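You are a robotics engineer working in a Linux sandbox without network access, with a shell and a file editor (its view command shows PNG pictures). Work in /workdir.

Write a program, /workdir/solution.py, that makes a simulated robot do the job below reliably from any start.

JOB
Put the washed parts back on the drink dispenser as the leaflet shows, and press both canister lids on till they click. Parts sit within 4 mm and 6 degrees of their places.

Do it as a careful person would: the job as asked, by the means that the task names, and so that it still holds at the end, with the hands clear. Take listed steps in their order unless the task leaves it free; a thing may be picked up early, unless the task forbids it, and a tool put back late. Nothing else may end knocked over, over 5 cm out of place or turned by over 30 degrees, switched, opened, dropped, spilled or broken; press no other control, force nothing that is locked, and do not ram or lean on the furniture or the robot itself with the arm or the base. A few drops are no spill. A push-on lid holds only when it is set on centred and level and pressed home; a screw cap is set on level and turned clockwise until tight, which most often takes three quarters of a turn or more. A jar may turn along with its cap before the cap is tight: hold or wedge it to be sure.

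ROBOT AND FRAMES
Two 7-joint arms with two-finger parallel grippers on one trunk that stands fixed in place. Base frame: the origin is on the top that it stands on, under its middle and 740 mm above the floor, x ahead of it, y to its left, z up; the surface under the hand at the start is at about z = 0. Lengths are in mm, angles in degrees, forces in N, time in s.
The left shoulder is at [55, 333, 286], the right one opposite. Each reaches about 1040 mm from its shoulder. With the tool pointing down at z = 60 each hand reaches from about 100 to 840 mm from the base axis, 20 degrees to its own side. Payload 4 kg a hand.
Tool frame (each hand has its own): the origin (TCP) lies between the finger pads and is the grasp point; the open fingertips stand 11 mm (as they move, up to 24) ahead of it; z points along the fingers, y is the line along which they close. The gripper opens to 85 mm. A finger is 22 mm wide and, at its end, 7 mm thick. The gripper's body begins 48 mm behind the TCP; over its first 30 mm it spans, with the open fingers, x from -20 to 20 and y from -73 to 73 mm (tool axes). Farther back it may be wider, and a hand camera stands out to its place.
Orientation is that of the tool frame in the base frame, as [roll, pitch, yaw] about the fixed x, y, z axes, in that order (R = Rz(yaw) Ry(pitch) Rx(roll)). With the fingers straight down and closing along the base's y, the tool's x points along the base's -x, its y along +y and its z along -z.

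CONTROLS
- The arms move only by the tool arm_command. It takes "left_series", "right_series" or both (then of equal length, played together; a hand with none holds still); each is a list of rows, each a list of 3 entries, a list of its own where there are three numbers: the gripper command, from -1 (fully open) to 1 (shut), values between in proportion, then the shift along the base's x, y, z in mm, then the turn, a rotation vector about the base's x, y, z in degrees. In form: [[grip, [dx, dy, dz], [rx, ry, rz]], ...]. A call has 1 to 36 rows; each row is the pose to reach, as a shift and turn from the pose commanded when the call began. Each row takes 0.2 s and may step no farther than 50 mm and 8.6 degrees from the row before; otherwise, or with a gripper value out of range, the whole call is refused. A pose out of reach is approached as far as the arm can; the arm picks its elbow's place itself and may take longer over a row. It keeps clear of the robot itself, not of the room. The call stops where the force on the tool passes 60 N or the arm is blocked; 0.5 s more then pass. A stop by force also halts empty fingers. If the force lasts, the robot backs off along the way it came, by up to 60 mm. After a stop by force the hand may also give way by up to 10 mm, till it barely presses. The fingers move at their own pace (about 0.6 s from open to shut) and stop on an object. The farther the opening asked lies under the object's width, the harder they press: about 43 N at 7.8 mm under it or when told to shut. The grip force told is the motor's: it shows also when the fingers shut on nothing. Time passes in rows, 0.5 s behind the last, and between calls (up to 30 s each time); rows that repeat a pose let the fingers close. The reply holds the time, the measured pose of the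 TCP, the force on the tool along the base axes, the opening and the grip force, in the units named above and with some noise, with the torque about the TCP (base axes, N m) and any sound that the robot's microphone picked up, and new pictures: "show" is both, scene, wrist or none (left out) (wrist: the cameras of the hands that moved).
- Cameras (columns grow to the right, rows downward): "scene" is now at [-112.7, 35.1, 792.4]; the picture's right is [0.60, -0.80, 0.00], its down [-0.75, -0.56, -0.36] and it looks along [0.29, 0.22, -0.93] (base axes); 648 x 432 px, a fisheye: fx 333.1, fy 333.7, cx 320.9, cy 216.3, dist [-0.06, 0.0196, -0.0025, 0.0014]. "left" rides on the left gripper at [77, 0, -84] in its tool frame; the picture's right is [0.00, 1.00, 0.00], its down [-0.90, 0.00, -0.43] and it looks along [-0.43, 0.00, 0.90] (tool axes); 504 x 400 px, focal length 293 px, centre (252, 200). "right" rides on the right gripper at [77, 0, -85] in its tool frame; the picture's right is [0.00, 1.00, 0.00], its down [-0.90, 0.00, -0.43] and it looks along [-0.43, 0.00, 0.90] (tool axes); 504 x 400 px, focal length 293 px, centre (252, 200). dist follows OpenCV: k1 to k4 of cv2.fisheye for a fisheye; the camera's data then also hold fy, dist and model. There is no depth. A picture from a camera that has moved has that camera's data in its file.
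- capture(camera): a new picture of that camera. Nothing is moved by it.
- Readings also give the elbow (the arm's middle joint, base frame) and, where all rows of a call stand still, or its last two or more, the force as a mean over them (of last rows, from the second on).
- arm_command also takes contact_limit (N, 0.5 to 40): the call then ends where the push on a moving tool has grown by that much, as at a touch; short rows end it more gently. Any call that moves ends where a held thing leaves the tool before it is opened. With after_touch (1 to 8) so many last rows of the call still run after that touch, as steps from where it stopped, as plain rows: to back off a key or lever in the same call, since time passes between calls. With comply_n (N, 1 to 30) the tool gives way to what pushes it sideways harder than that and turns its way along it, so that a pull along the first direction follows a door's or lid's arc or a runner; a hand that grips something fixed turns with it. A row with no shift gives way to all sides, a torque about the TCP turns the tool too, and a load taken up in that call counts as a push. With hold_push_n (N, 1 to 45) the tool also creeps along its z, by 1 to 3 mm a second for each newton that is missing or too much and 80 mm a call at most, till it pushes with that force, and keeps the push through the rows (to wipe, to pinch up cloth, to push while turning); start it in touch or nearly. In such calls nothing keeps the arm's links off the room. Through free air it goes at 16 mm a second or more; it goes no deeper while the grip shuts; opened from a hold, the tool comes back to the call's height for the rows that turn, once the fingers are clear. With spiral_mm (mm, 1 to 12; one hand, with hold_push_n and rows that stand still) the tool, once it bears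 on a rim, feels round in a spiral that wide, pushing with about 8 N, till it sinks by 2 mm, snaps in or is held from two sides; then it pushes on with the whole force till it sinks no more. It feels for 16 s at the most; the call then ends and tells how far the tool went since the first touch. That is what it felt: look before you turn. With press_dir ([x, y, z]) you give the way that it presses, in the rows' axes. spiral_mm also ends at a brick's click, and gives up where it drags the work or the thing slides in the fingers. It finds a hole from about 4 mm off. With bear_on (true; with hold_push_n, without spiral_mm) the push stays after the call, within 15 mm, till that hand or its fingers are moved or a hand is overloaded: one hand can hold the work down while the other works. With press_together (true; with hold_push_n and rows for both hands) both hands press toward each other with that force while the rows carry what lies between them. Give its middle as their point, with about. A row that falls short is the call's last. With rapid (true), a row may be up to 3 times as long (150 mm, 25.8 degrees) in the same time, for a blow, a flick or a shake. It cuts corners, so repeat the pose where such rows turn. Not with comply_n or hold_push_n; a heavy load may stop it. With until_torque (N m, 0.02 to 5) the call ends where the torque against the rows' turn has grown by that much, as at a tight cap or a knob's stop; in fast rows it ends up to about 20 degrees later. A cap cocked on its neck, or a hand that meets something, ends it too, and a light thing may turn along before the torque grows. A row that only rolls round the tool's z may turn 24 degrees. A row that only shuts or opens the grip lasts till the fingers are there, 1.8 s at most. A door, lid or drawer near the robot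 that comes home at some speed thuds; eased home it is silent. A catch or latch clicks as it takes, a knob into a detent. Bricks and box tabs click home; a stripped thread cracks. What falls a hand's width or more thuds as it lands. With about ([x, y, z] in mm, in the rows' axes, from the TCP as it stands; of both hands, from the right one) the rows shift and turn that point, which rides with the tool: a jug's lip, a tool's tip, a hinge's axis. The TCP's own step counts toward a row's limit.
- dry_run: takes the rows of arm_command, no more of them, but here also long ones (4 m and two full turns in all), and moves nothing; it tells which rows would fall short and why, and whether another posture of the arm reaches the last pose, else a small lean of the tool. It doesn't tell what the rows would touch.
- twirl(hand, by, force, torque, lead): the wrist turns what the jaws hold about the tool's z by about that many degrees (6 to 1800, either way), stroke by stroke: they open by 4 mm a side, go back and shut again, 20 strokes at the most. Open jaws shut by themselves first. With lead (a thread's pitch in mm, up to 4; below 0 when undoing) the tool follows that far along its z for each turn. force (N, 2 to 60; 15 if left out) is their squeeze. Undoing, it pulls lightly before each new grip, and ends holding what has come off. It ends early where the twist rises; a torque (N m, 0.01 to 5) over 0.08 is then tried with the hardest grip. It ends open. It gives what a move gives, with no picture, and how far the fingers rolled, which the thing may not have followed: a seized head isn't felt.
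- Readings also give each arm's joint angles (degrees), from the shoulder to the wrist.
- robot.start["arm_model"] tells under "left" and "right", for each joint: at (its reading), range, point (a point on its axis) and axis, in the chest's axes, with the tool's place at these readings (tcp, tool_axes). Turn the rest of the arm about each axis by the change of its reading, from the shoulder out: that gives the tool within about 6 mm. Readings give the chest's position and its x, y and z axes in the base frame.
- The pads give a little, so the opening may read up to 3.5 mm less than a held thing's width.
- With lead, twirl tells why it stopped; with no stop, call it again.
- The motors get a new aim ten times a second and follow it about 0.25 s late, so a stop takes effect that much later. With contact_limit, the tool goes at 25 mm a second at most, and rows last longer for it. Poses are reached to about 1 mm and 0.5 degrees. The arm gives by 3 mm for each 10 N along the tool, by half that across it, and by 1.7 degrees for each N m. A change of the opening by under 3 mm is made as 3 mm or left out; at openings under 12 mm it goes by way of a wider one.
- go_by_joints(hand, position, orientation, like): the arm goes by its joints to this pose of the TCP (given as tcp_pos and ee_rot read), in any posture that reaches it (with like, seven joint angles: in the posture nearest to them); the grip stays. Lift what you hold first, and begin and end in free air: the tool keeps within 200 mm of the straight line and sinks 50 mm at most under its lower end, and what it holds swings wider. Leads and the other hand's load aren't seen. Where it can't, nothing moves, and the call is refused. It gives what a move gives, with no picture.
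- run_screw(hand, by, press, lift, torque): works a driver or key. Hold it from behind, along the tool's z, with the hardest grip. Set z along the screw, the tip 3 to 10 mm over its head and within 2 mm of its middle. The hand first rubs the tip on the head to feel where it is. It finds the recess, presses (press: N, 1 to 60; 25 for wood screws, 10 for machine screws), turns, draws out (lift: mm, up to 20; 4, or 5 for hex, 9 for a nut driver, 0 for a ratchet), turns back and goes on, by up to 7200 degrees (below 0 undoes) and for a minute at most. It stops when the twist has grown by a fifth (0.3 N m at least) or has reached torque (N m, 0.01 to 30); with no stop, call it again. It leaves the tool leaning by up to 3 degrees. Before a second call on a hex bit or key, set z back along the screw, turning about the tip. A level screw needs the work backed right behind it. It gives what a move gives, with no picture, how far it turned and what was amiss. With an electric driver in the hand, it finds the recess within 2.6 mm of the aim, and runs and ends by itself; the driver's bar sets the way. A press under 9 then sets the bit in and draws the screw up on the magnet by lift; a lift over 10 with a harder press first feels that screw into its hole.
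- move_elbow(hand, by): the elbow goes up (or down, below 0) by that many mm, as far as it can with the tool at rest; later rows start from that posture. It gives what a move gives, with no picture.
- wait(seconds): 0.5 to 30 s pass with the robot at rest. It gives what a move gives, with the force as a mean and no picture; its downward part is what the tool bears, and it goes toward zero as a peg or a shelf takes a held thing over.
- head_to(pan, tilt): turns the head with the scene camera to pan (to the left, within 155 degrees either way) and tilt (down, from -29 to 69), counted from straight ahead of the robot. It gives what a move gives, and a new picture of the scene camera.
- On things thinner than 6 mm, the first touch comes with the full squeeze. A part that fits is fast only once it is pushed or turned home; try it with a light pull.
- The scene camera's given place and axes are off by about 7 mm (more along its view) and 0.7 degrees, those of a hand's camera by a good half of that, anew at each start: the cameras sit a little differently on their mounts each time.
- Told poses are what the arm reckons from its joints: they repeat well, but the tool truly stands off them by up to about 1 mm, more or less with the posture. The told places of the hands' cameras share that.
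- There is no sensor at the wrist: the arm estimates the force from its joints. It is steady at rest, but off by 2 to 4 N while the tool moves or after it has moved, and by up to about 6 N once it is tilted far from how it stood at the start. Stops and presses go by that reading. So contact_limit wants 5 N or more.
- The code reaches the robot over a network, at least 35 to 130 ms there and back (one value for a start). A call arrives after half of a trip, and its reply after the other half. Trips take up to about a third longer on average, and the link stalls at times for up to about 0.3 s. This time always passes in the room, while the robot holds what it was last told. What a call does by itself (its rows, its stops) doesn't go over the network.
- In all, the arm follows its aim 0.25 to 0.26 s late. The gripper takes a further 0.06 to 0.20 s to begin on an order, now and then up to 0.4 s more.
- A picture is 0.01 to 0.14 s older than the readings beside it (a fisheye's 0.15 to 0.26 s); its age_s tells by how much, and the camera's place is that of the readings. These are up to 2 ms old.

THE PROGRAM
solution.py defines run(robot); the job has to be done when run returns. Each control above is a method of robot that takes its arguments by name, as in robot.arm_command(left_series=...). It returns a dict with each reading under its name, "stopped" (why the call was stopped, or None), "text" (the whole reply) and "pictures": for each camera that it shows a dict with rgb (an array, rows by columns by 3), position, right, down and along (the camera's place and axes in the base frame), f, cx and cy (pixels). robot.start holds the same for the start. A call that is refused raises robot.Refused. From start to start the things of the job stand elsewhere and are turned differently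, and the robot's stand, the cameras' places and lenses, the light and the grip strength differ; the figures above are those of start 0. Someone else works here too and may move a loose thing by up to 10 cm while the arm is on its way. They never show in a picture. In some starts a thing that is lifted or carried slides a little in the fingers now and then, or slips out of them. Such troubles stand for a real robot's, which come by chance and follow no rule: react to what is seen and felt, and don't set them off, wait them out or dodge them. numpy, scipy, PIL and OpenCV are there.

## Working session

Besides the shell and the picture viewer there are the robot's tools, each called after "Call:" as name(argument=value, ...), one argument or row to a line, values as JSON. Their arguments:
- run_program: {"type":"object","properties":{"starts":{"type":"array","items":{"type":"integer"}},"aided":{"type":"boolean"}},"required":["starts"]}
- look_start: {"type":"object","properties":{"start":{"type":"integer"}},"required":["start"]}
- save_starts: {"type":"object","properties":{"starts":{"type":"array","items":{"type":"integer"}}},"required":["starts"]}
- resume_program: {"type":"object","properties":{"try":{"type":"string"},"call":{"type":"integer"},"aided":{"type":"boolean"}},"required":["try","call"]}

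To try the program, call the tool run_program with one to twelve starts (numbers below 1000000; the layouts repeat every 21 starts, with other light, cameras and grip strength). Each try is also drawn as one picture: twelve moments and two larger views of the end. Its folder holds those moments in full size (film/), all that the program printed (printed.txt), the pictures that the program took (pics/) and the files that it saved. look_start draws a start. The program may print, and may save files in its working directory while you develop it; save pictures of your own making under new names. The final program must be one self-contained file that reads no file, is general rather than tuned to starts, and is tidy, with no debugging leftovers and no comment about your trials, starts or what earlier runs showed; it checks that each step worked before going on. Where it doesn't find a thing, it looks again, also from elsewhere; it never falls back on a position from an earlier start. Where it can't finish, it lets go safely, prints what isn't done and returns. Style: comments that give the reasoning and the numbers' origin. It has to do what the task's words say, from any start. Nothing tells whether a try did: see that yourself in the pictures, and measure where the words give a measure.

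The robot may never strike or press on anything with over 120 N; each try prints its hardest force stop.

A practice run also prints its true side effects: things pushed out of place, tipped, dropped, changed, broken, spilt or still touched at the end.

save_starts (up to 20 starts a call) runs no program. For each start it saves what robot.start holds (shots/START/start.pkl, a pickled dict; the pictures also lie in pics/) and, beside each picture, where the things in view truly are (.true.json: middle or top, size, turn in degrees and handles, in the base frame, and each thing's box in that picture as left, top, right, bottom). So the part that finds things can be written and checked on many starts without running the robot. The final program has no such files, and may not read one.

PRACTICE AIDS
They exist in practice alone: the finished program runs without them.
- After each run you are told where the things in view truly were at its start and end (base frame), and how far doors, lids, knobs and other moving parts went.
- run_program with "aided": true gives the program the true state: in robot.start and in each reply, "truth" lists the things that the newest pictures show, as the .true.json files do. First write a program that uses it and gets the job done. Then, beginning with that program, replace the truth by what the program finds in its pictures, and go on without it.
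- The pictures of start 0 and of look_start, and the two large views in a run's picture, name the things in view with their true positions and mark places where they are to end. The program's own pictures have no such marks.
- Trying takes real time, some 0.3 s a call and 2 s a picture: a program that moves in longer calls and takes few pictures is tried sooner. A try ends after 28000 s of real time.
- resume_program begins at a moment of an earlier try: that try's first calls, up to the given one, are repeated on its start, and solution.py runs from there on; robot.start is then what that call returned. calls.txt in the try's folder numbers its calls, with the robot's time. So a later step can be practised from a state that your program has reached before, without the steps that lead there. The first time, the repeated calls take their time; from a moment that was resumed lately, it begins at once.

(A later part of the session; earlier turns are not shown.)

```bash
cd /workdir; ls; wc -l src/*; cat build.sh; cat src/a_geom.py src/b_parts.py
```

```text
__pycache__
build.sh
cal.pkl
dev.py
dims.json
explib.py
kin.py
layouts.pkl
meas.py
mont.py
pics
pk.py
runs
shots
solution.py
src
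start0
v
vis.py
  189 src/a_geom.py
  162 src/b_parts.py
   77 src/c_arm.py
  227 src/d_vision.py
  239 src/e_plan.py
  126 src/f_body.py
  209 src/g_find.py
  235 src/h_job.py
   58 src/z_dev.py
 1522 total
#!/bin/sh
cd /workdir
if [ "$1" = final ]; then cat src/[a-y]_*.py > solution.py; else cat src/[a-z]_*.py > solution.py; fi
python3 -m py_compile solution.py
"""Puts the washed parts back on the drink dispenser, in the order of its leaflet.

Every part has a small solid model. The models are found in the pictures by their edges, they keep
the arms clear of the room, and they are measured again in the hand just before a part is set down.
Lengths are in mm, angles in degrees, forces in N; poses are 4 x 4 matrices.
"""
import itertools
import re
from collections import namedtuple

import cv2
import numpy as np
from numpy.linalg import inv, norm
from scipy.sparse.csgraph import dijkstra
from scipy.spatial.transform import Rotation


class Trouble(Exception):
    """A step did not work out; the caller may look again and retry."""


# ---------------------------------------------------------------------------------- geometry

def rot(axis, degrees):
    """Rotation matrices about x, y or z (axis 0, 1, 2), for one angle or an array of them."""
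    angle = np.radians(degrees)
    i, j = (axis + 1) % 3, (axis + 2) % 3
    R = np.zeros(np.shape(angle) + (3, 3))
    R[..., axis, axis] = 1
    R[..., i, i] = R[..., j, j] = np.cos(angle)
    R[..., j, i] = np.sin(angle)
    R[..., i, j] = -np.sin(angle)
    return R


def pose(R, p=(0, 0, 0)):
    R, p = np.asarray(R, float), np.asarray(p, float)
    T = np.zeros(np.broadcast_shapes(R.shape[:-2], p.shape[:-1]) + (4, 4))
    T[..., :3, :3], T[..., :3, 3], T[..., 3, 3] = R, p, 1
    return T


def at(x=0, y=0, z=0, yaw=0):
    return pose(rot(2, yaw), np.stack(np.broadcast_arrays(x, y, z), -1))


def shifted(T, by):
    return pose(T[..., :3, :3], T[..., :3, 3] + by)


def apply(T, points):
    return points @ np.swapaxes(T[..., :3, :3], -1, -2) + T[..., None, :3, 3]


def nudge(six):
    """The pose for a shift and a rotation vector."""
    six = np.asarray(six, float)
    return pose(Rotation.from_rotvec(six[..., 3:], degrees=True).as_matrix(), six[..., :3])


def difference(A, B):
    """Shift and rotation vector that lead from pose A to pose B, in the axes they are given in."""
    turn = Rotation.from_matrix(B[:3, :3] @ A[:3, :3].T).as_rotvec(degrees=True)
    return np.r_[B[:3, 3] - A[:3, 3], turn]


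def yaw_of(T):
    return np.degrees(np.arctan2(T[1, 0], T[0, 0]))


def outline_distance(outline, xy):
    """Signed distance to a circle (x, y, radius) or a rectangle (x, y, width, depth)."""
    dx, dy = xy[..., 0] - outline[0], xy[..., 1] - outline[1]
    if len(outline) == 3:
        return np.hypot(dx, dy) - outline[2]
    return corner_distance(np.abs(dx) - outline[2] / 2, np.abs(dy) - outline[3] / 2)


def corner_distance(a, b):
    """Signed distance to the overlap of two regions at right angles, from the distances to each."""
    return np.hypot(np.maximum(a, 0), np.maximum(b, 0)) + np.minimum(np.maximum(a, b), 0)


Prism = namedtuple("Prism", "bottom top outline holes rounding", defaults=((), 0))


class Shape:
    """A solid made of upright prisms; these may have holes, and their outer edges may be rounded."""

    def __init__(self, *prisms, step=4.0):
        self.prisms = [Prism(z0, z1, np.array(outline, float), [np.array(hole, float) for hole in holes], rounding)
                       for z0, z1, outline, holes, rounding in itertools.starmap(Prism, prisms)]
        self.step = step
        runs = [run for z0, z1, outline, holes, rounding in self.prisms for curve in (outline, *holes)
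                for run in self._edge_runs(curve, z0, z1, rounding * (curve is outline))]
        points, tangents, rounding = (np.concatenate(part) for part in zip(*runs))
        # A true edge has solid in one or three of the four quadrants round it; seams have two or four.
        u = np.where(np.abs(tangents[:, 2:]) > 0.5, [1.0, 0, 0], [0, 0, 1.0])
        quadrants = np.array([(a * u, b * np.cross(tangents, u)) for a in (-1, 1) for b in (-1, 1)])
        solid = self.distance(points + 0.2 * quadrants.sum(1)) < 0
        true = solid.sum(0) % 2 == 1
        self.points, self.tangents = points[true], tangents[true]
        self.rounding = (rounding * (solid.sum(0) == 1))[true, None]
        self.faces = -quadrants[solid.argmax(0), :, np.arange(len(points))][true]  # outward normals
        low, high = self.points.min(0), self.points.max(0)
        self.middle, self.half = (low + high) / 2, (high - low) / 2
        # A thinned set of the edge points stands for the part in collision checks.
        self.hull = self.points[np.unique(np.round(self.points / 16), axis=0, return_index=True)[1]]

    def _spread(self, length, trim=0, least=1):
        """Even shares of a length, with its ends left out."""
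        count = max(least, round(length / self.step))
        return (trim + (np.arange(count) + 0.5) / count * (length - 2 * trim)) / length

    def _edge_runs(self, curve, z0, z1, rounding):
        if len(curve) == 3:
            turn = rot(2, 360 * self._spread(2 * np.pi * curve[2], least=10))
            return [(turn[..., 0] * curve[2] + [*curve[:2], z], turn[..., 1], np.full(len(turn), rounding))
                    for z in (z0, z1)]
        corners = curve[:2] + np.array([[-1, -1], [1, -1], [1, 1], [-1, 1]]) * curve[2:] / 2
        runs = []
        for a, b in zip(corners, np.roll(corners, 1, 0)):
            for start, end in (((*a, z0), (*b, z0)), ((*a, z1), (*b, z1)), ((*a, z0), (*a, z1))):
                way = np.subtract(end, start)
                along = self._spread(norm(way), min(rounding, norm(way) / 2))[:, None]
                runs.append((start + along * way, np.ones_like(along) * way / norm(way), np.full(len(along), rounding)))
        return runs

    def distance(self, points):
        nearest = np.inf
        for z0, z1, outline, holes, _ in self.prisms:
            flat = outline_distance(outline, points)
            for hole in holes:
                flat = np.maximum(flat, -outline_distance(hole, points))
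            rise = np.abs(points[..., 2] - (z0 + z1) / 2) - (z1 - z0) / 2
            nearest = np.minimum(nearest, corner_distance(flat, rise))
        return nearest

    def hides(self, points, eye, grow=-0.12):
        """Whether the solid, grown by a margin, lies between each point and the eye."""
        ray = eye - points
        ray[np.abs(ray) < 1e-9] = 1e-9
        hidden = np.zeros(len(points), bool)
        for z0, z1, outline, holes, _ in self.prisms:
            a, b = (z0 - grow - points[:, 2]) / ray[:, 2], (z1 + grow - points[:, 2]) / ray[:, 2]
            enter, leave = np.maximum(np.minimum(a, b), 0), np.minimum(np.maximum(a, b), 1)
            p, d = points[:, :2] - outline[:2], ray[:, :2]
            if len(outline) == 3:
                square = (d * d).sum(1)
                mid = -(p * d).sum(1) / square
                half = np.sqrt(np.maximum(mid ** 2 - ((p * p).sum(1) - (outline[2] + grow) ** 2) / square, 0))
                enter, leave = np.maximum(enter, mid - half), np.minimum(leave, mid + half)
            else:
                a, b = (-outline[2:] / 2 - grow - p) / d, (outline[2:] / 2 + grow - p) / d
                enter = np.maximum(enter, np.minimum(a, b).max(1))
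                leave = np.minimum(leave, np.maximum(a, b).min(1))
            hit = np.flatnonzero(leave > enter)
            for hole in holes:
                ends = points[hit] + np.stack([enter[hit], leave[hit]])[..., None] * ray[hit]
                hit = hit[outline_distance(hole, ends).max(0) > -grow]
            hidden[hit] = True
        return hidden

    def edges(self, eye):
        """Points and tangents of the edges, and of the outlines of round sides, that show from the eye.

        A rounded edge shows where the line of sight grazes it. Seen from the front it is only a soft
        change of shade, so its tangents are made short, which makes them count for less.
        """
        facing = (self.faces * (eye - self.points)[:, None]).sum(2)
        soft = (facing > 0).all(1, keepdims=True)
        normal = (np.where(soft, 1, np.abs(facing[:, ::-1]) + 1e-9)[..., None] * self.faces).sum(1)
        inward = self.rounding * (normal / norm(normal, axis=1, keepdims=True) - self.faces.sum(1))
        points, tangents = [self.points], [self.tangents / (1 + soft * self.rounding)]
        for z0, z1, outline, _, rounding in self.prisms:
            if len(outline) == 3:
                dx, dy = eye[:2] - outline[:2]
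                z = z0 + self._spread(z1 - z0, rounding) * (z1 - z0)
                for side in (-1, 1):
                    angle = np.arctan2(dy, dx) + side * np.arccos(outline[2] / max(outline[2], np.hypot(dx, dy)))
                    xy = outline[:2] + outline[2] * np.array([np.cos(angle), np.sin(angle)])
                    points.append(np.c_[np.tile(xy, (len(z), 1)), z])
                    tangents.append(np.tile([0, 0, 1.0], (len(z), 1)))
        points, tangents = np.concatenate(points), np.concatenate(tangents)
        shown = ~self.hides(points, eye)
        points[:len(inward)] += inward
        return points[shown], tangents[shown]


# ---------------------------------------------------------------------------------- the gripper and the parts

OPEN = 85.0
HALF_TURN, ANY_TURN = (0, 180), range(0, 360, 15)  # the turns that leave a part looking the same
DOWN = np.diag([-1.0, 1, -1])  # the tool with its fingers straight down, closing along y


def fingertip(width):
    """How far the fingertips stand ahead of the TCP: they ride on 57.5 mm links, 11 ahead when open."""
    return np.sqrt(57.5 ** 2 - (width / 2 - 5.7) ** 2) - 33


def hand_balls(width):
    """Balls (x, y, z, radius) that fill the hand, in the tool frame, at an opening."""
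    tip, half = fingertip(width), width / 2
    crank = np.radians(46 * (1 - width / OPEN))  # the linkage's outer crank swings 46 degrees in all
    knuckle = np.array([30.6 + 32 * np.cos(crank - 0.19), -83.5 + 32 * np.sin(crank - 0.19)])
    elbow = np.array([half + 22, tip - 51])
    finger = [(x, half + 3.5, tip - 3.5, 3.5) for x in (-8, 0, 8)]
    finger += [(x, half + r, tip - back, r) for back, r, xs in
               ((12, 6.5, (-5, 5)), (22, 9, (-3, 3)), (34, 12.5, (0,)), (47, 11, (-9, 9))) for x in xs]
    finger += [(x, *(elbow + share * (knuckle - elbow)), 11) for share in (0, 0.6, 1) for x in (-9, 9)]
    finger += [(0, 24, -70, 23)]
    half_body = [(x, 11, z, 8) for x in (-44, 72, 95) for z in (-90, -112)]  # cable block, camera
    half_body += [(59, 31, -152, 22)]  # sensor housing
    axis = [(0, 0, z, 42) for z in (-105, -140, -175, -210, -245, -280)] + [(55, 0, -152, 22), (50, 0, -110, 14)]
    one_side = np.array(finger + half_body, float)
    return np.concatenate([one_side, one_side * [1, -1, 1, 1], axis])


def reaching(width):
    """Openings on the way to a grasp: shut on the part, and with 8 mm to spare on each side."""
    return [width, max(width + 16, 22)]


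def parting(width):
    """Openings at a seat: shut on the part, and just free of it (the jaws take no opening under 12)."""
    return [width, max(width + 6, 14)]


Grasp = namedtuple("Grasp", "tool width cost")


def grasps(spots, yaws, low, width, cost=0, tilts=(0, -12, 12, -24, 24, -36, 36, -48, 48)):
    """Grasps in a part's frame, with the fingertips no lower than `low`.

    The hand may lean about its closing line; the pads (22 wide) then move over so that their lower
    corner still covers the spot. Upright grasps near the middle cost least.
    """
    found = []
    for (x, y), yaw, tilt in itertools.product(spots, yaws, tilts):
        R = rot(2, yaw) @ DOWN @ rot(1, tilt)
        tip = np.array([x + 11 * R[0, 2], y + 11 * R[1, 2], low + 11 * abs(R[2, 0])])
        along = abs(rot(2, yaw)[:2, 0] @ (x, y))
        found.append(Grasp(pose(R, tip - R[:, 2] * fingertip(width)), width, cost + abs(tilt) / 2 + along / 3))
    return found


class Kind:
    """What is known of a sort of thing: its solid, its colour, how it may be turned, and how it is taken."""

    def __init__(self, name, shape, colour=None, least=0.4, turns=(0,), takes=(), stages=()):
        self.name, self.shape, self.colour, self.least, self.stages = name, shape, colour, least, stages
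        self.turns = at(yaw=np.array(turns))
        # Yaws to try in a search: close enough that no edge is more than 3 mm from one of them.
        step = np.degrees(6 / norm(shape.half[:2]))
        self.yaws = [0] if turns is ANY_TURN else np.arange(0, 360 / len(turns), max(step, 3))
        self.takes = [grasp for grasp in takes if self.clears(grasp)]

    def clears(self, grasp):
        balls = hand_balls(reaching(grasp.width)[1])
        return (self.shape.distance(apply(grasp.tool, balls[:, :3])) - balls[:, 3]).min() > 1


def mirrored(*prisms):
    """The prisms, and their mirror images in x."""
    return [Prism(z0, z1, (side * outline[0], *outline[1:]), [(side * x, *rest) for x, *rest in holes], rounding)
            for z0, z1, outline, holes, rounding in itertools.starmap(Prism, prisms) for side in (-1, 1)]


# Colours, as the range of lightness, redness and blueness (logarithms, against the counter's).
PALE = np.array([(-0.8, -0.14, -0.17), (0.7, 0.16, 0.22)])
DARK = np.array([(-2.0, -0.15, -0.15), (-0.45, 0.13, 0.25)])
BLUE = np.array([(-1.5, -1.2, 0.1), (0.3, -0.22, 0.8)])
BROWN = np.array([(-2.8, 0.12, -0.4), (-0.5, 0.7, 0)])
YELLOW = np.array([(-1.5, 0.1, -1.8), (0.2, 0.55, -0.42)])

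# Sizes were measured on the parts' visible edges. Each frame has its origin under the middle of the
# part, and the axes that the part has on the dispenser: x to the right, y to the back. `stages` are the
# heights over its seat at which a part is about to enter something narrow, and is measured again.
DISPENSER = Kind("dispenser", Shape(
    (0, 12, (0, -1, 216, 216), (), 2.5), (12, 18, (0, -105, 174, 4), (), 0.8), (12, 165, (0, 55, 216, 104), (), 4),
    *mirrored((165, 173, (45, 55.5, 67, 93), [(45, 55.5, 61, 87)], 0.6), (12, 125, (98, -30.5, 20, 67), (), 1.5),
              (125, 139, (98, -32.5, 2.3))), step=6))
PAN = Kind("drip pan", Shape(
    (0, 2, (0, 0, 172, 102), (), 2.5), (2, 24, (0, 0, 172, 102), [(0, 0, 167, 97)], 1),
    *mirrored((2, 14, (80.75, 0, 5.5, 97))), step=5), DARK, 0.42, HALF_TURN,
    grasps([(x, -49.7) for x in (0, -20, 20, -40, 40, -58, 58)], HALF_TURN, 8, 2.5)
    + grasps([(82, 0)], (90, -90), 6, 8, 30), (120, 12))
GRID = Kind("cup grid", Shape(
    (0, 2.5, (0, 0, 162, 92), [(11.2 * k, 0, 5, 80.4) for k in np.arange(-6.5, 7)]),
    (2.5, 21, (0, 0, 12, 36), (), 2), step=7), PALE, 0.45, HALF_TURN,
    grasps([(0, y) for y in (0, -3.5, 3.5, -7, 7, -10, 10)], (90,), 8, 12), (16,))
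BRIDGE = Kind("bowl bridge", Shape(
    (0, 8, (0, 0, 216, 56), [(x, 0, r) for x, r in ((-45, 19.4), (45, 19.4), (-98, 3.5), (98, 3.5))], 0.8),
    (8, 26, (0, 0, 12, 36), (), 2)), PALE, 0.34, HALF_TURN,
    grasps([(0, y) for y in (0, -7, 7)], (90,), 11, 12), (20,))
FUNNEL = Kind("mixing funnel", Shape(
    (0, 20, (0, 0, 17), [(0, 0, 12.9)], 1), (20, 26.6, (0, 0, 27), [(0, 0, 12.9)], 3),
    (26.6, 46, (0, 0, 27), [(0, 0, 24)]), step=3), PALE, 0.3, ANY_TURN,
    grasps([(0, 0)], (0,), 29, 54) + grasps([(0, 0)], (0,), 36, 54, 3), (25,))
HOOD = Kind("steam hood", Shape(
    (0, 8, (0, 0, 23), [(0, 0, 12.7)]), (8, 18, (0, 0, 27), [(0, 0, 13)]), (19.6, 20, (0, 0, 25.2), [(0, 0, 13)]),
    step=3), BLUE, 0.4, ANY_TURN,
    grasps([(0, 0)], (0,), 9, 54), (13,))
ROTOR = Kind("powder rotor", Shape(
    (0, 4.5, (0, 0, 21)), (4.5, 73, (0, 0, 6)), (18.2, 39.2, (0, 0, 40, 3), (), 0.6),
    (18.2, 39.2, (0, 0, 3, 40), (), 0.6), step=3), PALE, 0.27, range(0, 360, 90),
    grasps([(0, 0)], (0,), 52, 12) + grasps([(0, 0)], (-15, 15), 52, 12, 4), (90, 17))
CANISTER = Shape(
    (0, 5, (0, 0, 58, 84), (), 0.6), (5, 90, (0, 0, 58, 84), [(0, 0, 52, 78)], 0.6),
    (15, 30, (0, -69, 20, 54), (), 2), (5, 17, (0, 0, 2)))
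CANISTER_TAKES = (grasps([(0, y) for y in (-3, -20, 15)], (90, -90), 66, 58)
                  + grasps([(0, -40.5), (0, 40.5)], HALF_TURN, 68, 3, 25))
COCOA = Kind("cocoa canister", CANISTER, BROWN, 0.35, (0,), CANISTER_TAKES, (13,))
MALT = Kind("malt canister", CANISTER, YELLOW, 0.35, (0,), CANISTER_TAKES, (13,))
LID = Kind("canister lid", Shape(
    (0, 7, (0, 0, 50, 76)), (7, 19, (0, 0, 58, 84), (), 2.5), step=3), DARK, 0.48, HALF_TURN,
    grasps([(0, y) for y in (0, -15, 15)], (90,), 9, 58), (12,))
# An A3 sheet that leans back on an easel; the solid's own z is the sheet's normal.
LEAFLET = Kind("leaflet", Shape((-3, 0, (0, 0, 420, 297)), step=10))
EASEL = pose(rot(0, 63), (0, -28.5, 132.5))

# The leaflet's steps: each part with its seat in the dispenser's frame.
STEPS = [(PAN, at(0, -50, 12)), (GRID, at(0, -50, 26)), (BRIDGE, at(0, -32.5, 125)),
         (FUNNEL, at(-45, -32.5, 113)), (FUNNEL, at(45, -32.5, 113)),
         (HOOD, at(-45, -32.5, 151)), (HOOD, at(45, -32.5, 151)),
         (COCOA, at(-45, 55.5, 165)), (MALT, at(45, 55.5, 165)),
         (ROTOR, at(-45, 55.5, 170)), (ROTOR, at(45, 55.5, 170)),
         (LID, at(-45, 55.5, 248)), (LID, at(45, 55.5, 248))]
RESTS_ON = {GRID: [PAN], FUNNEL: [BRIDGE], HOOD: [FUNNEL], ROTOR: [COCOA, MALT], LID: [COCOA, MALT]}


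class Thing:
    """One object: its kind and its pose (in the base frame, or in the tool frame while a hand holds it)."""

    def __init__(self, kind, T):
        self.kind, self.shape, self.T = kind, kind.shape, T
        self.seat = None

    def overlaps(self, other):
        return any(a.shape.distance(apply(inv(a.T) @ b.T, b.shape.hull)).min() < 2
                   for a, b in ((self, other), (other, self)))


def pads(width, tool):
    """The two finger pads as a thing."""
    tip = fingertip(width)
    boxes = [(tip - 37.5, tip - 2, (0, side * (width + 7) / 2, 22, 7)) for side in (-1, 1)]
    return Thing(Kind("pads", Shape(*boxes, step=2)), tool)
```

```bash
cd /workdir; cat src/c_arm.py src/d_vision.py
```

```text
# ---------------------------------------------------------------------------------- the robot's body

def row_of_balls(start, end, radius, count):
    centres = np.linspace(start, end, count)
    return np.c_[centres, np.full(count, radius)]


# The head's post: its foot, the flat bar on that, the leaning rod, and the head itself.
HEAD_POST = np.concatenate([
    row_of_balls((0, 0, 10), (0, 0, 70), 54, 3), row_of_balls((-110, 0, 115), (50, 0, 115), 34, 6),
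    row_of_balls((0, 0, 130), (-160, 0, 790), 30, 20), [(-160, 0, 800, 110)]])


class Arm:
    """Closed-form kinematics of one seven-joint arm, with its sizes taken from the robot's own model."""

    def __init__(self, start, side):
        model = start["arm_model"][side]
        points = np.array(model["point"] + [model["tcp"]]) + start["chest position"]
        axes = np.array(model["axis"])
        for i, angle in enumerate(model["at"]):  # turn every joint back to zero: the arm then stands upright
            R = Rotation.from_rotvec(-axes[i] / norm(axes[i]) * angle, degrees=True).as_matrix()
            points[i + 1:] = (points[i + 1:] - points[i]) @ R.T + points[i]
            axes[i + 1:] = axes[i + 1:] @ R.T
        self.sign = np.sign(axes[:, 1] + axes[:, 2])
        self.shoulder = np.array([*points[0, :2], points[1, 2]])
        self.offsets = np.diff(points[[0, 2, 6], 1])
        self.lengths = np.diff(points[[1, 3, 5, 7], 2])
        self.low, self.high = np.array(model["range"]).T
        self.column = row_of_balls(self.shoulder * [1, 1, 0], self.shoulder, 46, 15)

    def forward(self, q):
        """The tool's pose, and balls that fill the links from the shoulder (first 10) to the wrist."""
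        t = np.moveaxis(np.asarray(q) * self.sign, -1, 0)
        upper = rot(2, t[0]) @ rot(1, t[1])
        fore = upper @ rot(2, t[2]) @ rot(1, t[3])
        wrist_joint = fore @ rot(2, t[4])
        R = wrist_joint @ rot(1, t[5]) @ rot(2, t[6] + 180)
        elbow = self.shoulder + upper @ [0, self.offsets[0], self.lengths[0]]
        wrist = elbow + fore @ [0, self.offsets[1], self.lengths[1]]
        centres = [self.shoulder + k * upper[..., 1] for k in (-9, 9)]
        centres += [self.shoulder + k * (elbow - self.shoulder) for k in np.arange(1, 9) / 9]
        centres += [elbow + k * fore[..., 1] for k in (-20, 20)]
        centres += [elbow + k * (wrist - elbow) for k in np.arange(1, 6) / 6]
        centres += [wrist + k * wrist_joint[..., 1] for k in (-14, 14)]
        return pose(R, wrist + R[..., 2] * self.lengths[2]), np.stack(centres, -2)

    LINK_RADII = np.array([45] * 2 + [48] * 2 + [52] * 6 + [50] * 7 + [42] * 2, float)

    def inverse(self, T, swivel):
        """Joint angles for tool poses, with the third joint (the elbow's swivel) given; NaN out of reach."""
        (a, b), (L1, L2, L3) = self.offsets, self.lengths
        d = T[..., :3, 3] - T[..., :3, 2] * L3 - self.shoulder
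        t3 = np.radians(swivel * self.sign[2]) + 0 * d[..., 0]
        c3, s3 = np.cos(t3), np.sin(t3)
        A, B = 2 * L1 * L2, 2 * a * L2 * s3
        C = (d ** 2).sum(-1) - a * a - b * b - L1 * L1 - L2 * L2 - 2 * a * b * c3
        with np.errstate(invalid="ignore"):
            t4 = np.arctan2(B, A) + np.arccos(C / np.hypot(A, B))
            vx, vy = L2 * np.sin(t4) * c3 - b * s3, a + L2 * np.sin(t4) * s3 + b * c3
            out = np.sqrt(d[..., 0] ** 2 + d[..., 1] ** 2 - vy ** 2)
        t1 = np.arctan2(d[..., 1], d[..., 0]) - np.arctan2(vy, out)
        t2 = np.arctan2(out, d[..., 2]) - np.arctan2(vx, L1 + L2 * np.cos(t4))
        t = list(np.degrees([t1, t2, t3, t4]))
        M = np.swapaxes(rot(2, t[0]) @ rot(1, t[1]) @ rot(2, t[2]) @ rot(1, t[3]), -1, -2) @ T[..., :3, :3]
        k = np.where(M[..., 0, 2] >= 0, 1, -1)  # of the wrist's two solutions, the one with less twist
        t += list(np.degrees([np.arctan2(k * M[..., 1, 2], k * M[..., 0, 2]),
                              k * np.arccos(np.clip(M[..., 2, 2], -1, 1)),
                              np.arctan2(k * M[..., 2, 1], -k * M[..., 2, 0]) - np.pi]))
        return (np.stack(t, -1) * self.sign + 180) % 360 - 180

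    def spare(self, q):
        """Degrees left to the nearest joint limit; an elbow within 12 of straight counts as a limit."""
        left = np.minimum(q - self.low, self.high - q).min(-1)
        return np.nan_to_num(np.minimum(left, q[..., 3] - 12), nan=-99)


# ---------------------------------------------------------------------------------- seeing

def sample(image, pixels):
    """The image's values at pixel places given in a 2-D array of them; zero outside the image."""
    return cv2.remap(image, np.ascontiguousarray(pixels, np.float32), None, cv2.INTER_LINEAR)


def blur(image, sigma):
    return cv2.GaussianBlur(image, (0, 0), sigma)


class Mount:
    """How a camera truly sits, as a pose in the frame that the robot tells for it."""

    def __init__(self):
        self.T = np.eye(4)


def told_pose(picture):
    axes = np.array([picture["right"], picture["down"], picture["along"]]).T
    return pose(Rotation.from_matrix(axes).as_matrix(), picture["position"])


class View:
    """One picture, with its camera and what of the robot may stand in front: balls, and the finger pads."""

    def __init__(self, picture, mount, balls, fingers=()):
        self.told, self.mount, self.dist = told_pose(picture), mount, picture.get("dist")
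        self.focal = np.array([picture["f"], picture.get("fy") or picture["f"]])
        self.centre = np.array([picture["cx"], picture["cy"]]) - 0.5
        self.balls = balls[norm(balls[:, :3] - self.told[:3, 3], axis=1) > balls[:, 3] + 32]  # not its own housing
        self.fingers = fingers
        # The square root evens out edges in light and in shade.
        rgb = picture["rgb"].astype(np.float32)
        self.tone = np.sqrt(blur(rgb, 0.7) / np.float32(np.percentile(rgb, 90) + 1) + 0.02)
        # Edge directions as (cos, sin) of the doubled angle, about 1 long on any clear edge. Slow
        # ramps, as at shadows, are taken out first; the camera's grain sets what counts as clear.
        gx, gy = cv2.Sobel(self.tone, -1, 1, 0, scale=1 / 8), cv2.Sobel(self.tone, -1, 0, 1, scale=1 / 8)
        xx, xy, yy = (blur((a * b).sum(2), 0.6) for a, b in ((gx, gx), (gx, gy), (gy, gy)))
        self.grain = float(np.sqrt(np.percentile(xx + yy, 35)))
        crisp = np.maximum((gx * (gx - blur(gx, 3)) + gy * (gy - blur(gy, 3))).sum(2), 0)
        strongest = cv2.dilate(crisp, np.ones((5, 5))) + (3 * self.grain + 0.004) ** 2
        strength = np.sqrt(crisp / strongest) * crisp / (crisp + (2 * self.grain) ** 2)
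        self.lines = np.dstack([xx - yy, 2 * xy]) * (strength / (xx + yy + 1e-9))[..., None]
        # Colour, free of the camera's cast: the bulk of any picture is the grey counter.
        log = np.log(blur(rgb, 1.0) + 4)
        light = log[log[..., 1] > np.percentile(log[..., 1], 40)]
        self.colour = log - np.median(light, 0)

    @property
    def camera(self):
        return self.told @ self.mount.T

    @property
    def eye(self):
        return self.camera[:3, 3]

    def lens(self, points):
        """Pixels of points given in the camera's frame."""
        if self.dist is None:
            return points[..., :2] / np.maximum(points[..., 2:], 1) * self.focal + self.centre
        aside = norm(points[..., :2], axis=-1, keepdims=True) + 1e-9
        angle = np.arctan2(aside, points[..., 2:])
        angle = angle * np.polyval([*self.dist[::-1], 1], angle ** 2)
        return points[..., :2] / aside * angle * self.focal + self.centre

    def project(self, points):
        return self.lens(apply(inv(self.camera), points))

    def shows(self, points, margin=0.5):
        """Which points lie in the picture, and not behind the robot."""
        shown = (np.abs(self.project(points) - self.centre) < self.centre - 4).all(-1)
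        ray, to_ball = points[shown] - self.eye, self.balls[:, :3] - self.eye
        length = norm(ray, axis=1, keepdims=True)
        along = (ray / length) @ to_ball.T
        reach = self.balls[:, 3] + margin
        behind = ((to_ball ** 2).sum(1) - along ** 2 < reach ** 2) & (along > 0) & (along < length + self.balls[:, 3])
        shown[shown] = ~behind.any(1)
        return shown

    def trace(self, T, points, tangents):
        """Pixels, normals and pixels per mm along the edge, for edge points of a thing at pose T."""
        local = inv(self.camera) @ T
        pixels = self.lens(apply(local, points))
        along = self.lens(apply(local, points + tangents)) - pixels
        scale = norm(along, axis=-1) + 1e-9
        return pixels, along[..., ::-1] * [1, -1] / scale[..., None], scale

    def edges(self, thing, others=()):
        """The thing's edge points and tangents that this picture can show, and their share of all."""
        points, tangents = thing.shape.edges(apply(inv(thing.T), self.eye)[0])
        world = apply(thing.T, points)
        shown = self.shows(world)
        for other in (*others, *self.fingers):
            if other is not thing and shown.any():
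                into = inv(other.T)
                shown[shown] = ~other.shape.hides(apply(into, world[shown]), apply(into, self.eye)[0], 0.5)
        return points[shown], tangents[shown], shown.mean()

    def match(self, pixels, normals, tolerance):
        """How far along each normal the best edge lies, preferring near ones, and how clear it is."""
        reach = int(2.5 * tolerance + 2)
        offsets = np.arange(-reach, reach + 0.1, 0.5)
        across = pixels[:, None] + offsets[:, None] * normals[:, None]
        profile = sum(sample(self.tone, across + k * normals[:, None, ::-1] * [1, -1]) for k in (-1.5, 0, 1.5)) / 3
        slope = norm(profile[:, 2:] - profile[:, :-2], axis=2)
        before, here, after = slope[:, :-2], slope[:, 1:-1], slope[:, 2:]
        clear = here ** 2 / (here ** 2 + (3 * self.grain + 0.012) ** 2)
        worth = clear * (here >= after) * (here > before) * np.exp(-0.5 * (offsets[2:-2] / tolerance) ** 2)
        best = np.arange(len(pixels)), worth.argmax(1)
        fine = 0.25 * (before[best] - after[best]) / np.minimum(before[best] - 2 * here[best] + after[best], -1e-6)
        return offsets[2:-2][best[1]] + np.clip(fine, -0.25, 0.25), clear[best] * (worth[best] > 0.01)

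    def support(self, thing, others=()):
        """How well the picture bears the thing's edges out (0 to 1), and what share of them it could show."""
        points, tangents, share = self.edges(thing, others)
        if len(points) < 12:
            return 0, 0
        pixels, normals, scale = self.trace(thing.T, points, tangents)
        agreement = (sample(self.lines, pixels[None])[0] * doubled(normals)).sum(1)
        return np.average(agreement, weights=scale), share

    def has_colour(self, thing, others=()):
        """Whether the picture has the colour of the thing's kind just inside its edges."""
        inside = 0.8 * self.edges(thing, others)[0] + 0.2 * thing.shape.middle
        red, green, blue = sample(self.colour, self.project(apply(thing.T, inside))[None])[0].T
        tint = np.median([green, red - green, blue - green], axis=1)
        return (thing.kind.colour[0] < tint).all() and (tint < thing.kind.colour[1]).all()


def doubled(normals):
    x, y = normals[..., 0], normals[..., 1]
    return np.stack([x * x - y * y, 2 * x * y], -1)


def fit(sights, freedom, tolerances, others=()):
    """Moves things and mounts till the models' edges lie on the pictures' (Gauss-Newton).

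    sights: pairs of a thing and a view. freedom: for each body that may move, how far it is likely to
    be off, as three shifts and three turns in its own frame. tolerances: pixels, one for each round.
    """
    if not sights:
        return
    bodies = list(freedom)
    starts = [body.T for body in bodies]
    stiffness = 1 / (np.concatenate([freedom[body] for body in bodies]) + 1e-3) ** 2
    x = np.zeros(len(stiffness))
    for turn, tolerance in enumerate(tolerances):
        if turn % 3 == 0:
            shown = [view.edges(thing, others) for thing, view in sights]
        H, g = np.diag(stiffness), -stiffness * x
        for (thing, view), (points, tangents, _) in zip(sights, shown):
            if len(points) < 8:
                continue
            pixels, normals, scale = view.trace(thing.T, points, tangents)
            gap, weight = view.match(pixels, normals, tolerance)
            weight = weight / (1 + (2 * gap / tolerance) ** 2) * np.minimum(scale * thing.shape.step / 10, 1)
            local = inv(view.camera) @ thing.T
            seen = apply(local, points)
            rate = np.stack([((view.lens(seen + step) - pixels) * normals).sum(1) for step in np.eye(3) / 10], 1) * 10
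            J = np.zeros((len(points), len(x)))
            for body, lever, push in ((thing, points, rate @ local[:3, :3]), (view.mount, seen, -rate)):
                if body in freedom:
                    i = 6 * bodies.index(body)
                    J[:, i:i + 6] = np.c_[push, np.radians(np.cross(lever, push))]
            H += J.T @ (J * weight[:, None])
            g += J.T @ (weight * gap)
        x += np.linalg.solve(H, g)
        for body, start, six in zip(bodies, starts, x.reshape(-1, 6)):
            body.T = start @ nudge(six)


def locate(view, thing, others, freedom, surprises):
    """Fits a thing where it is expected, unless the picture clearly speaks for one of some surprises.

    surprises: triples of the poses to try, the freedom to fit them with, and the support they must gain.
    Gives the support, and the number of the surprise that won (0 for none).
    """
    points, tangents, _ = view.edges(thing, others)
    _, normals, scale = view.trace(thing.T, points, tangents)
    lines, trials = blur(view.lines, 2), [(thing.T, freedom, 0, 0)]
    for number, (poses, loose, handicap) in enumerate(surprises if len(points) > 12 else (), 1):
        scores = (sample(lines, view.project(apply(poses, points))) * doubled(normals)).sum(2) @ scale
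        trials += [(poses[i], loose, handicap, number) for i in np.argsort(-scores)[:3]]
    results = []
    for T, loose, handicap, number in trials:
        thing.T = T
        fit([(thing, view)], {thing: loose}, [5, 3, 2, 2, 1.5, 1.5], others)
        support = view.support(thing, others)[0]
        results.append((support - handicap, support, number, thing.T))
    _, support, number, thing.T = max(results, key=lambda result: result[0])
    return support, number


def candidates(view, shape, rest, yaws, centre, reach, cell, count):
    """The likeliest poses of a shape that rests in a given way, within a square on the counter.

    A level slice of the room looks the same wherever a thing stands in it. So the picture's edge
    directions are laid out on a grid for each height, and each edge point of the model, at each yaw,
    adds one shifted window of these grids to the score of all places at once.
    """
    half = int(reach / cell)
    rim = int(norm(np.abs(shape.middle) + shape.half) / cell) + int(norm(rest[:2, 3]) / cell) + 2
    ticks = np.arange(-half - rim, half + rim + 1) * cell
    grid = np.stack(np.meshgrid(centre[0] + ticks, centre[1] + ticks, [0], indexing="ij"), -1)[:, :, 0]
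    spread = max(0.6, 0.6 * cell * view.focal[0] / norm(view.eye - [*centre, 0]))
    lines, slices, scores = blur(view.lines, spread), {}, []
    for yaw in yaws:
        T = at(*centre, 0, yaw) @ rest
        points, tangents = shape.edges(apply(inv(T), view.eye)[0])
        points, tangents = (part[::len(points) // 120 + 1] for part in (points, tangents))
        _, normals, scale = view.trace(T, points, tangents)
        cells = np.round((apply(T, points) - [*centre, 0]) / cell).astype(int) + [rim, rim, 0]
        score = np.zeros((2 * half + 1, 2 * half + 1), np.float32)
        for (i, j, level), weights in zip(cells, doubled(normals) * scale[:, None] / scale.sum()):
            if level not in slices:
                slices[level] = cv2.split(sample(lines, view.project(grid + [0, 0, level * cell])))
            for layer, weight in zip(slices[level], weights):
                cv2.scaleAdd(layer[i:i + len(score), j:j + len(score)], weight, score, score)
        scores.append(score)
    best = np.max(scores, 0)
    peaks = np.argwhere(best == cv2.dilate(best, np.ones((7, 7))))
    peaks = peaks[np.argsort(-best[tuple(peaks.T)])[:count]]
    return [(best[i, j], at(*grid[i + rim, j + rim], yaws[np.argmax([s[i, j] for s in scores])]) @ rest)
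            for i, j in peaks]
```

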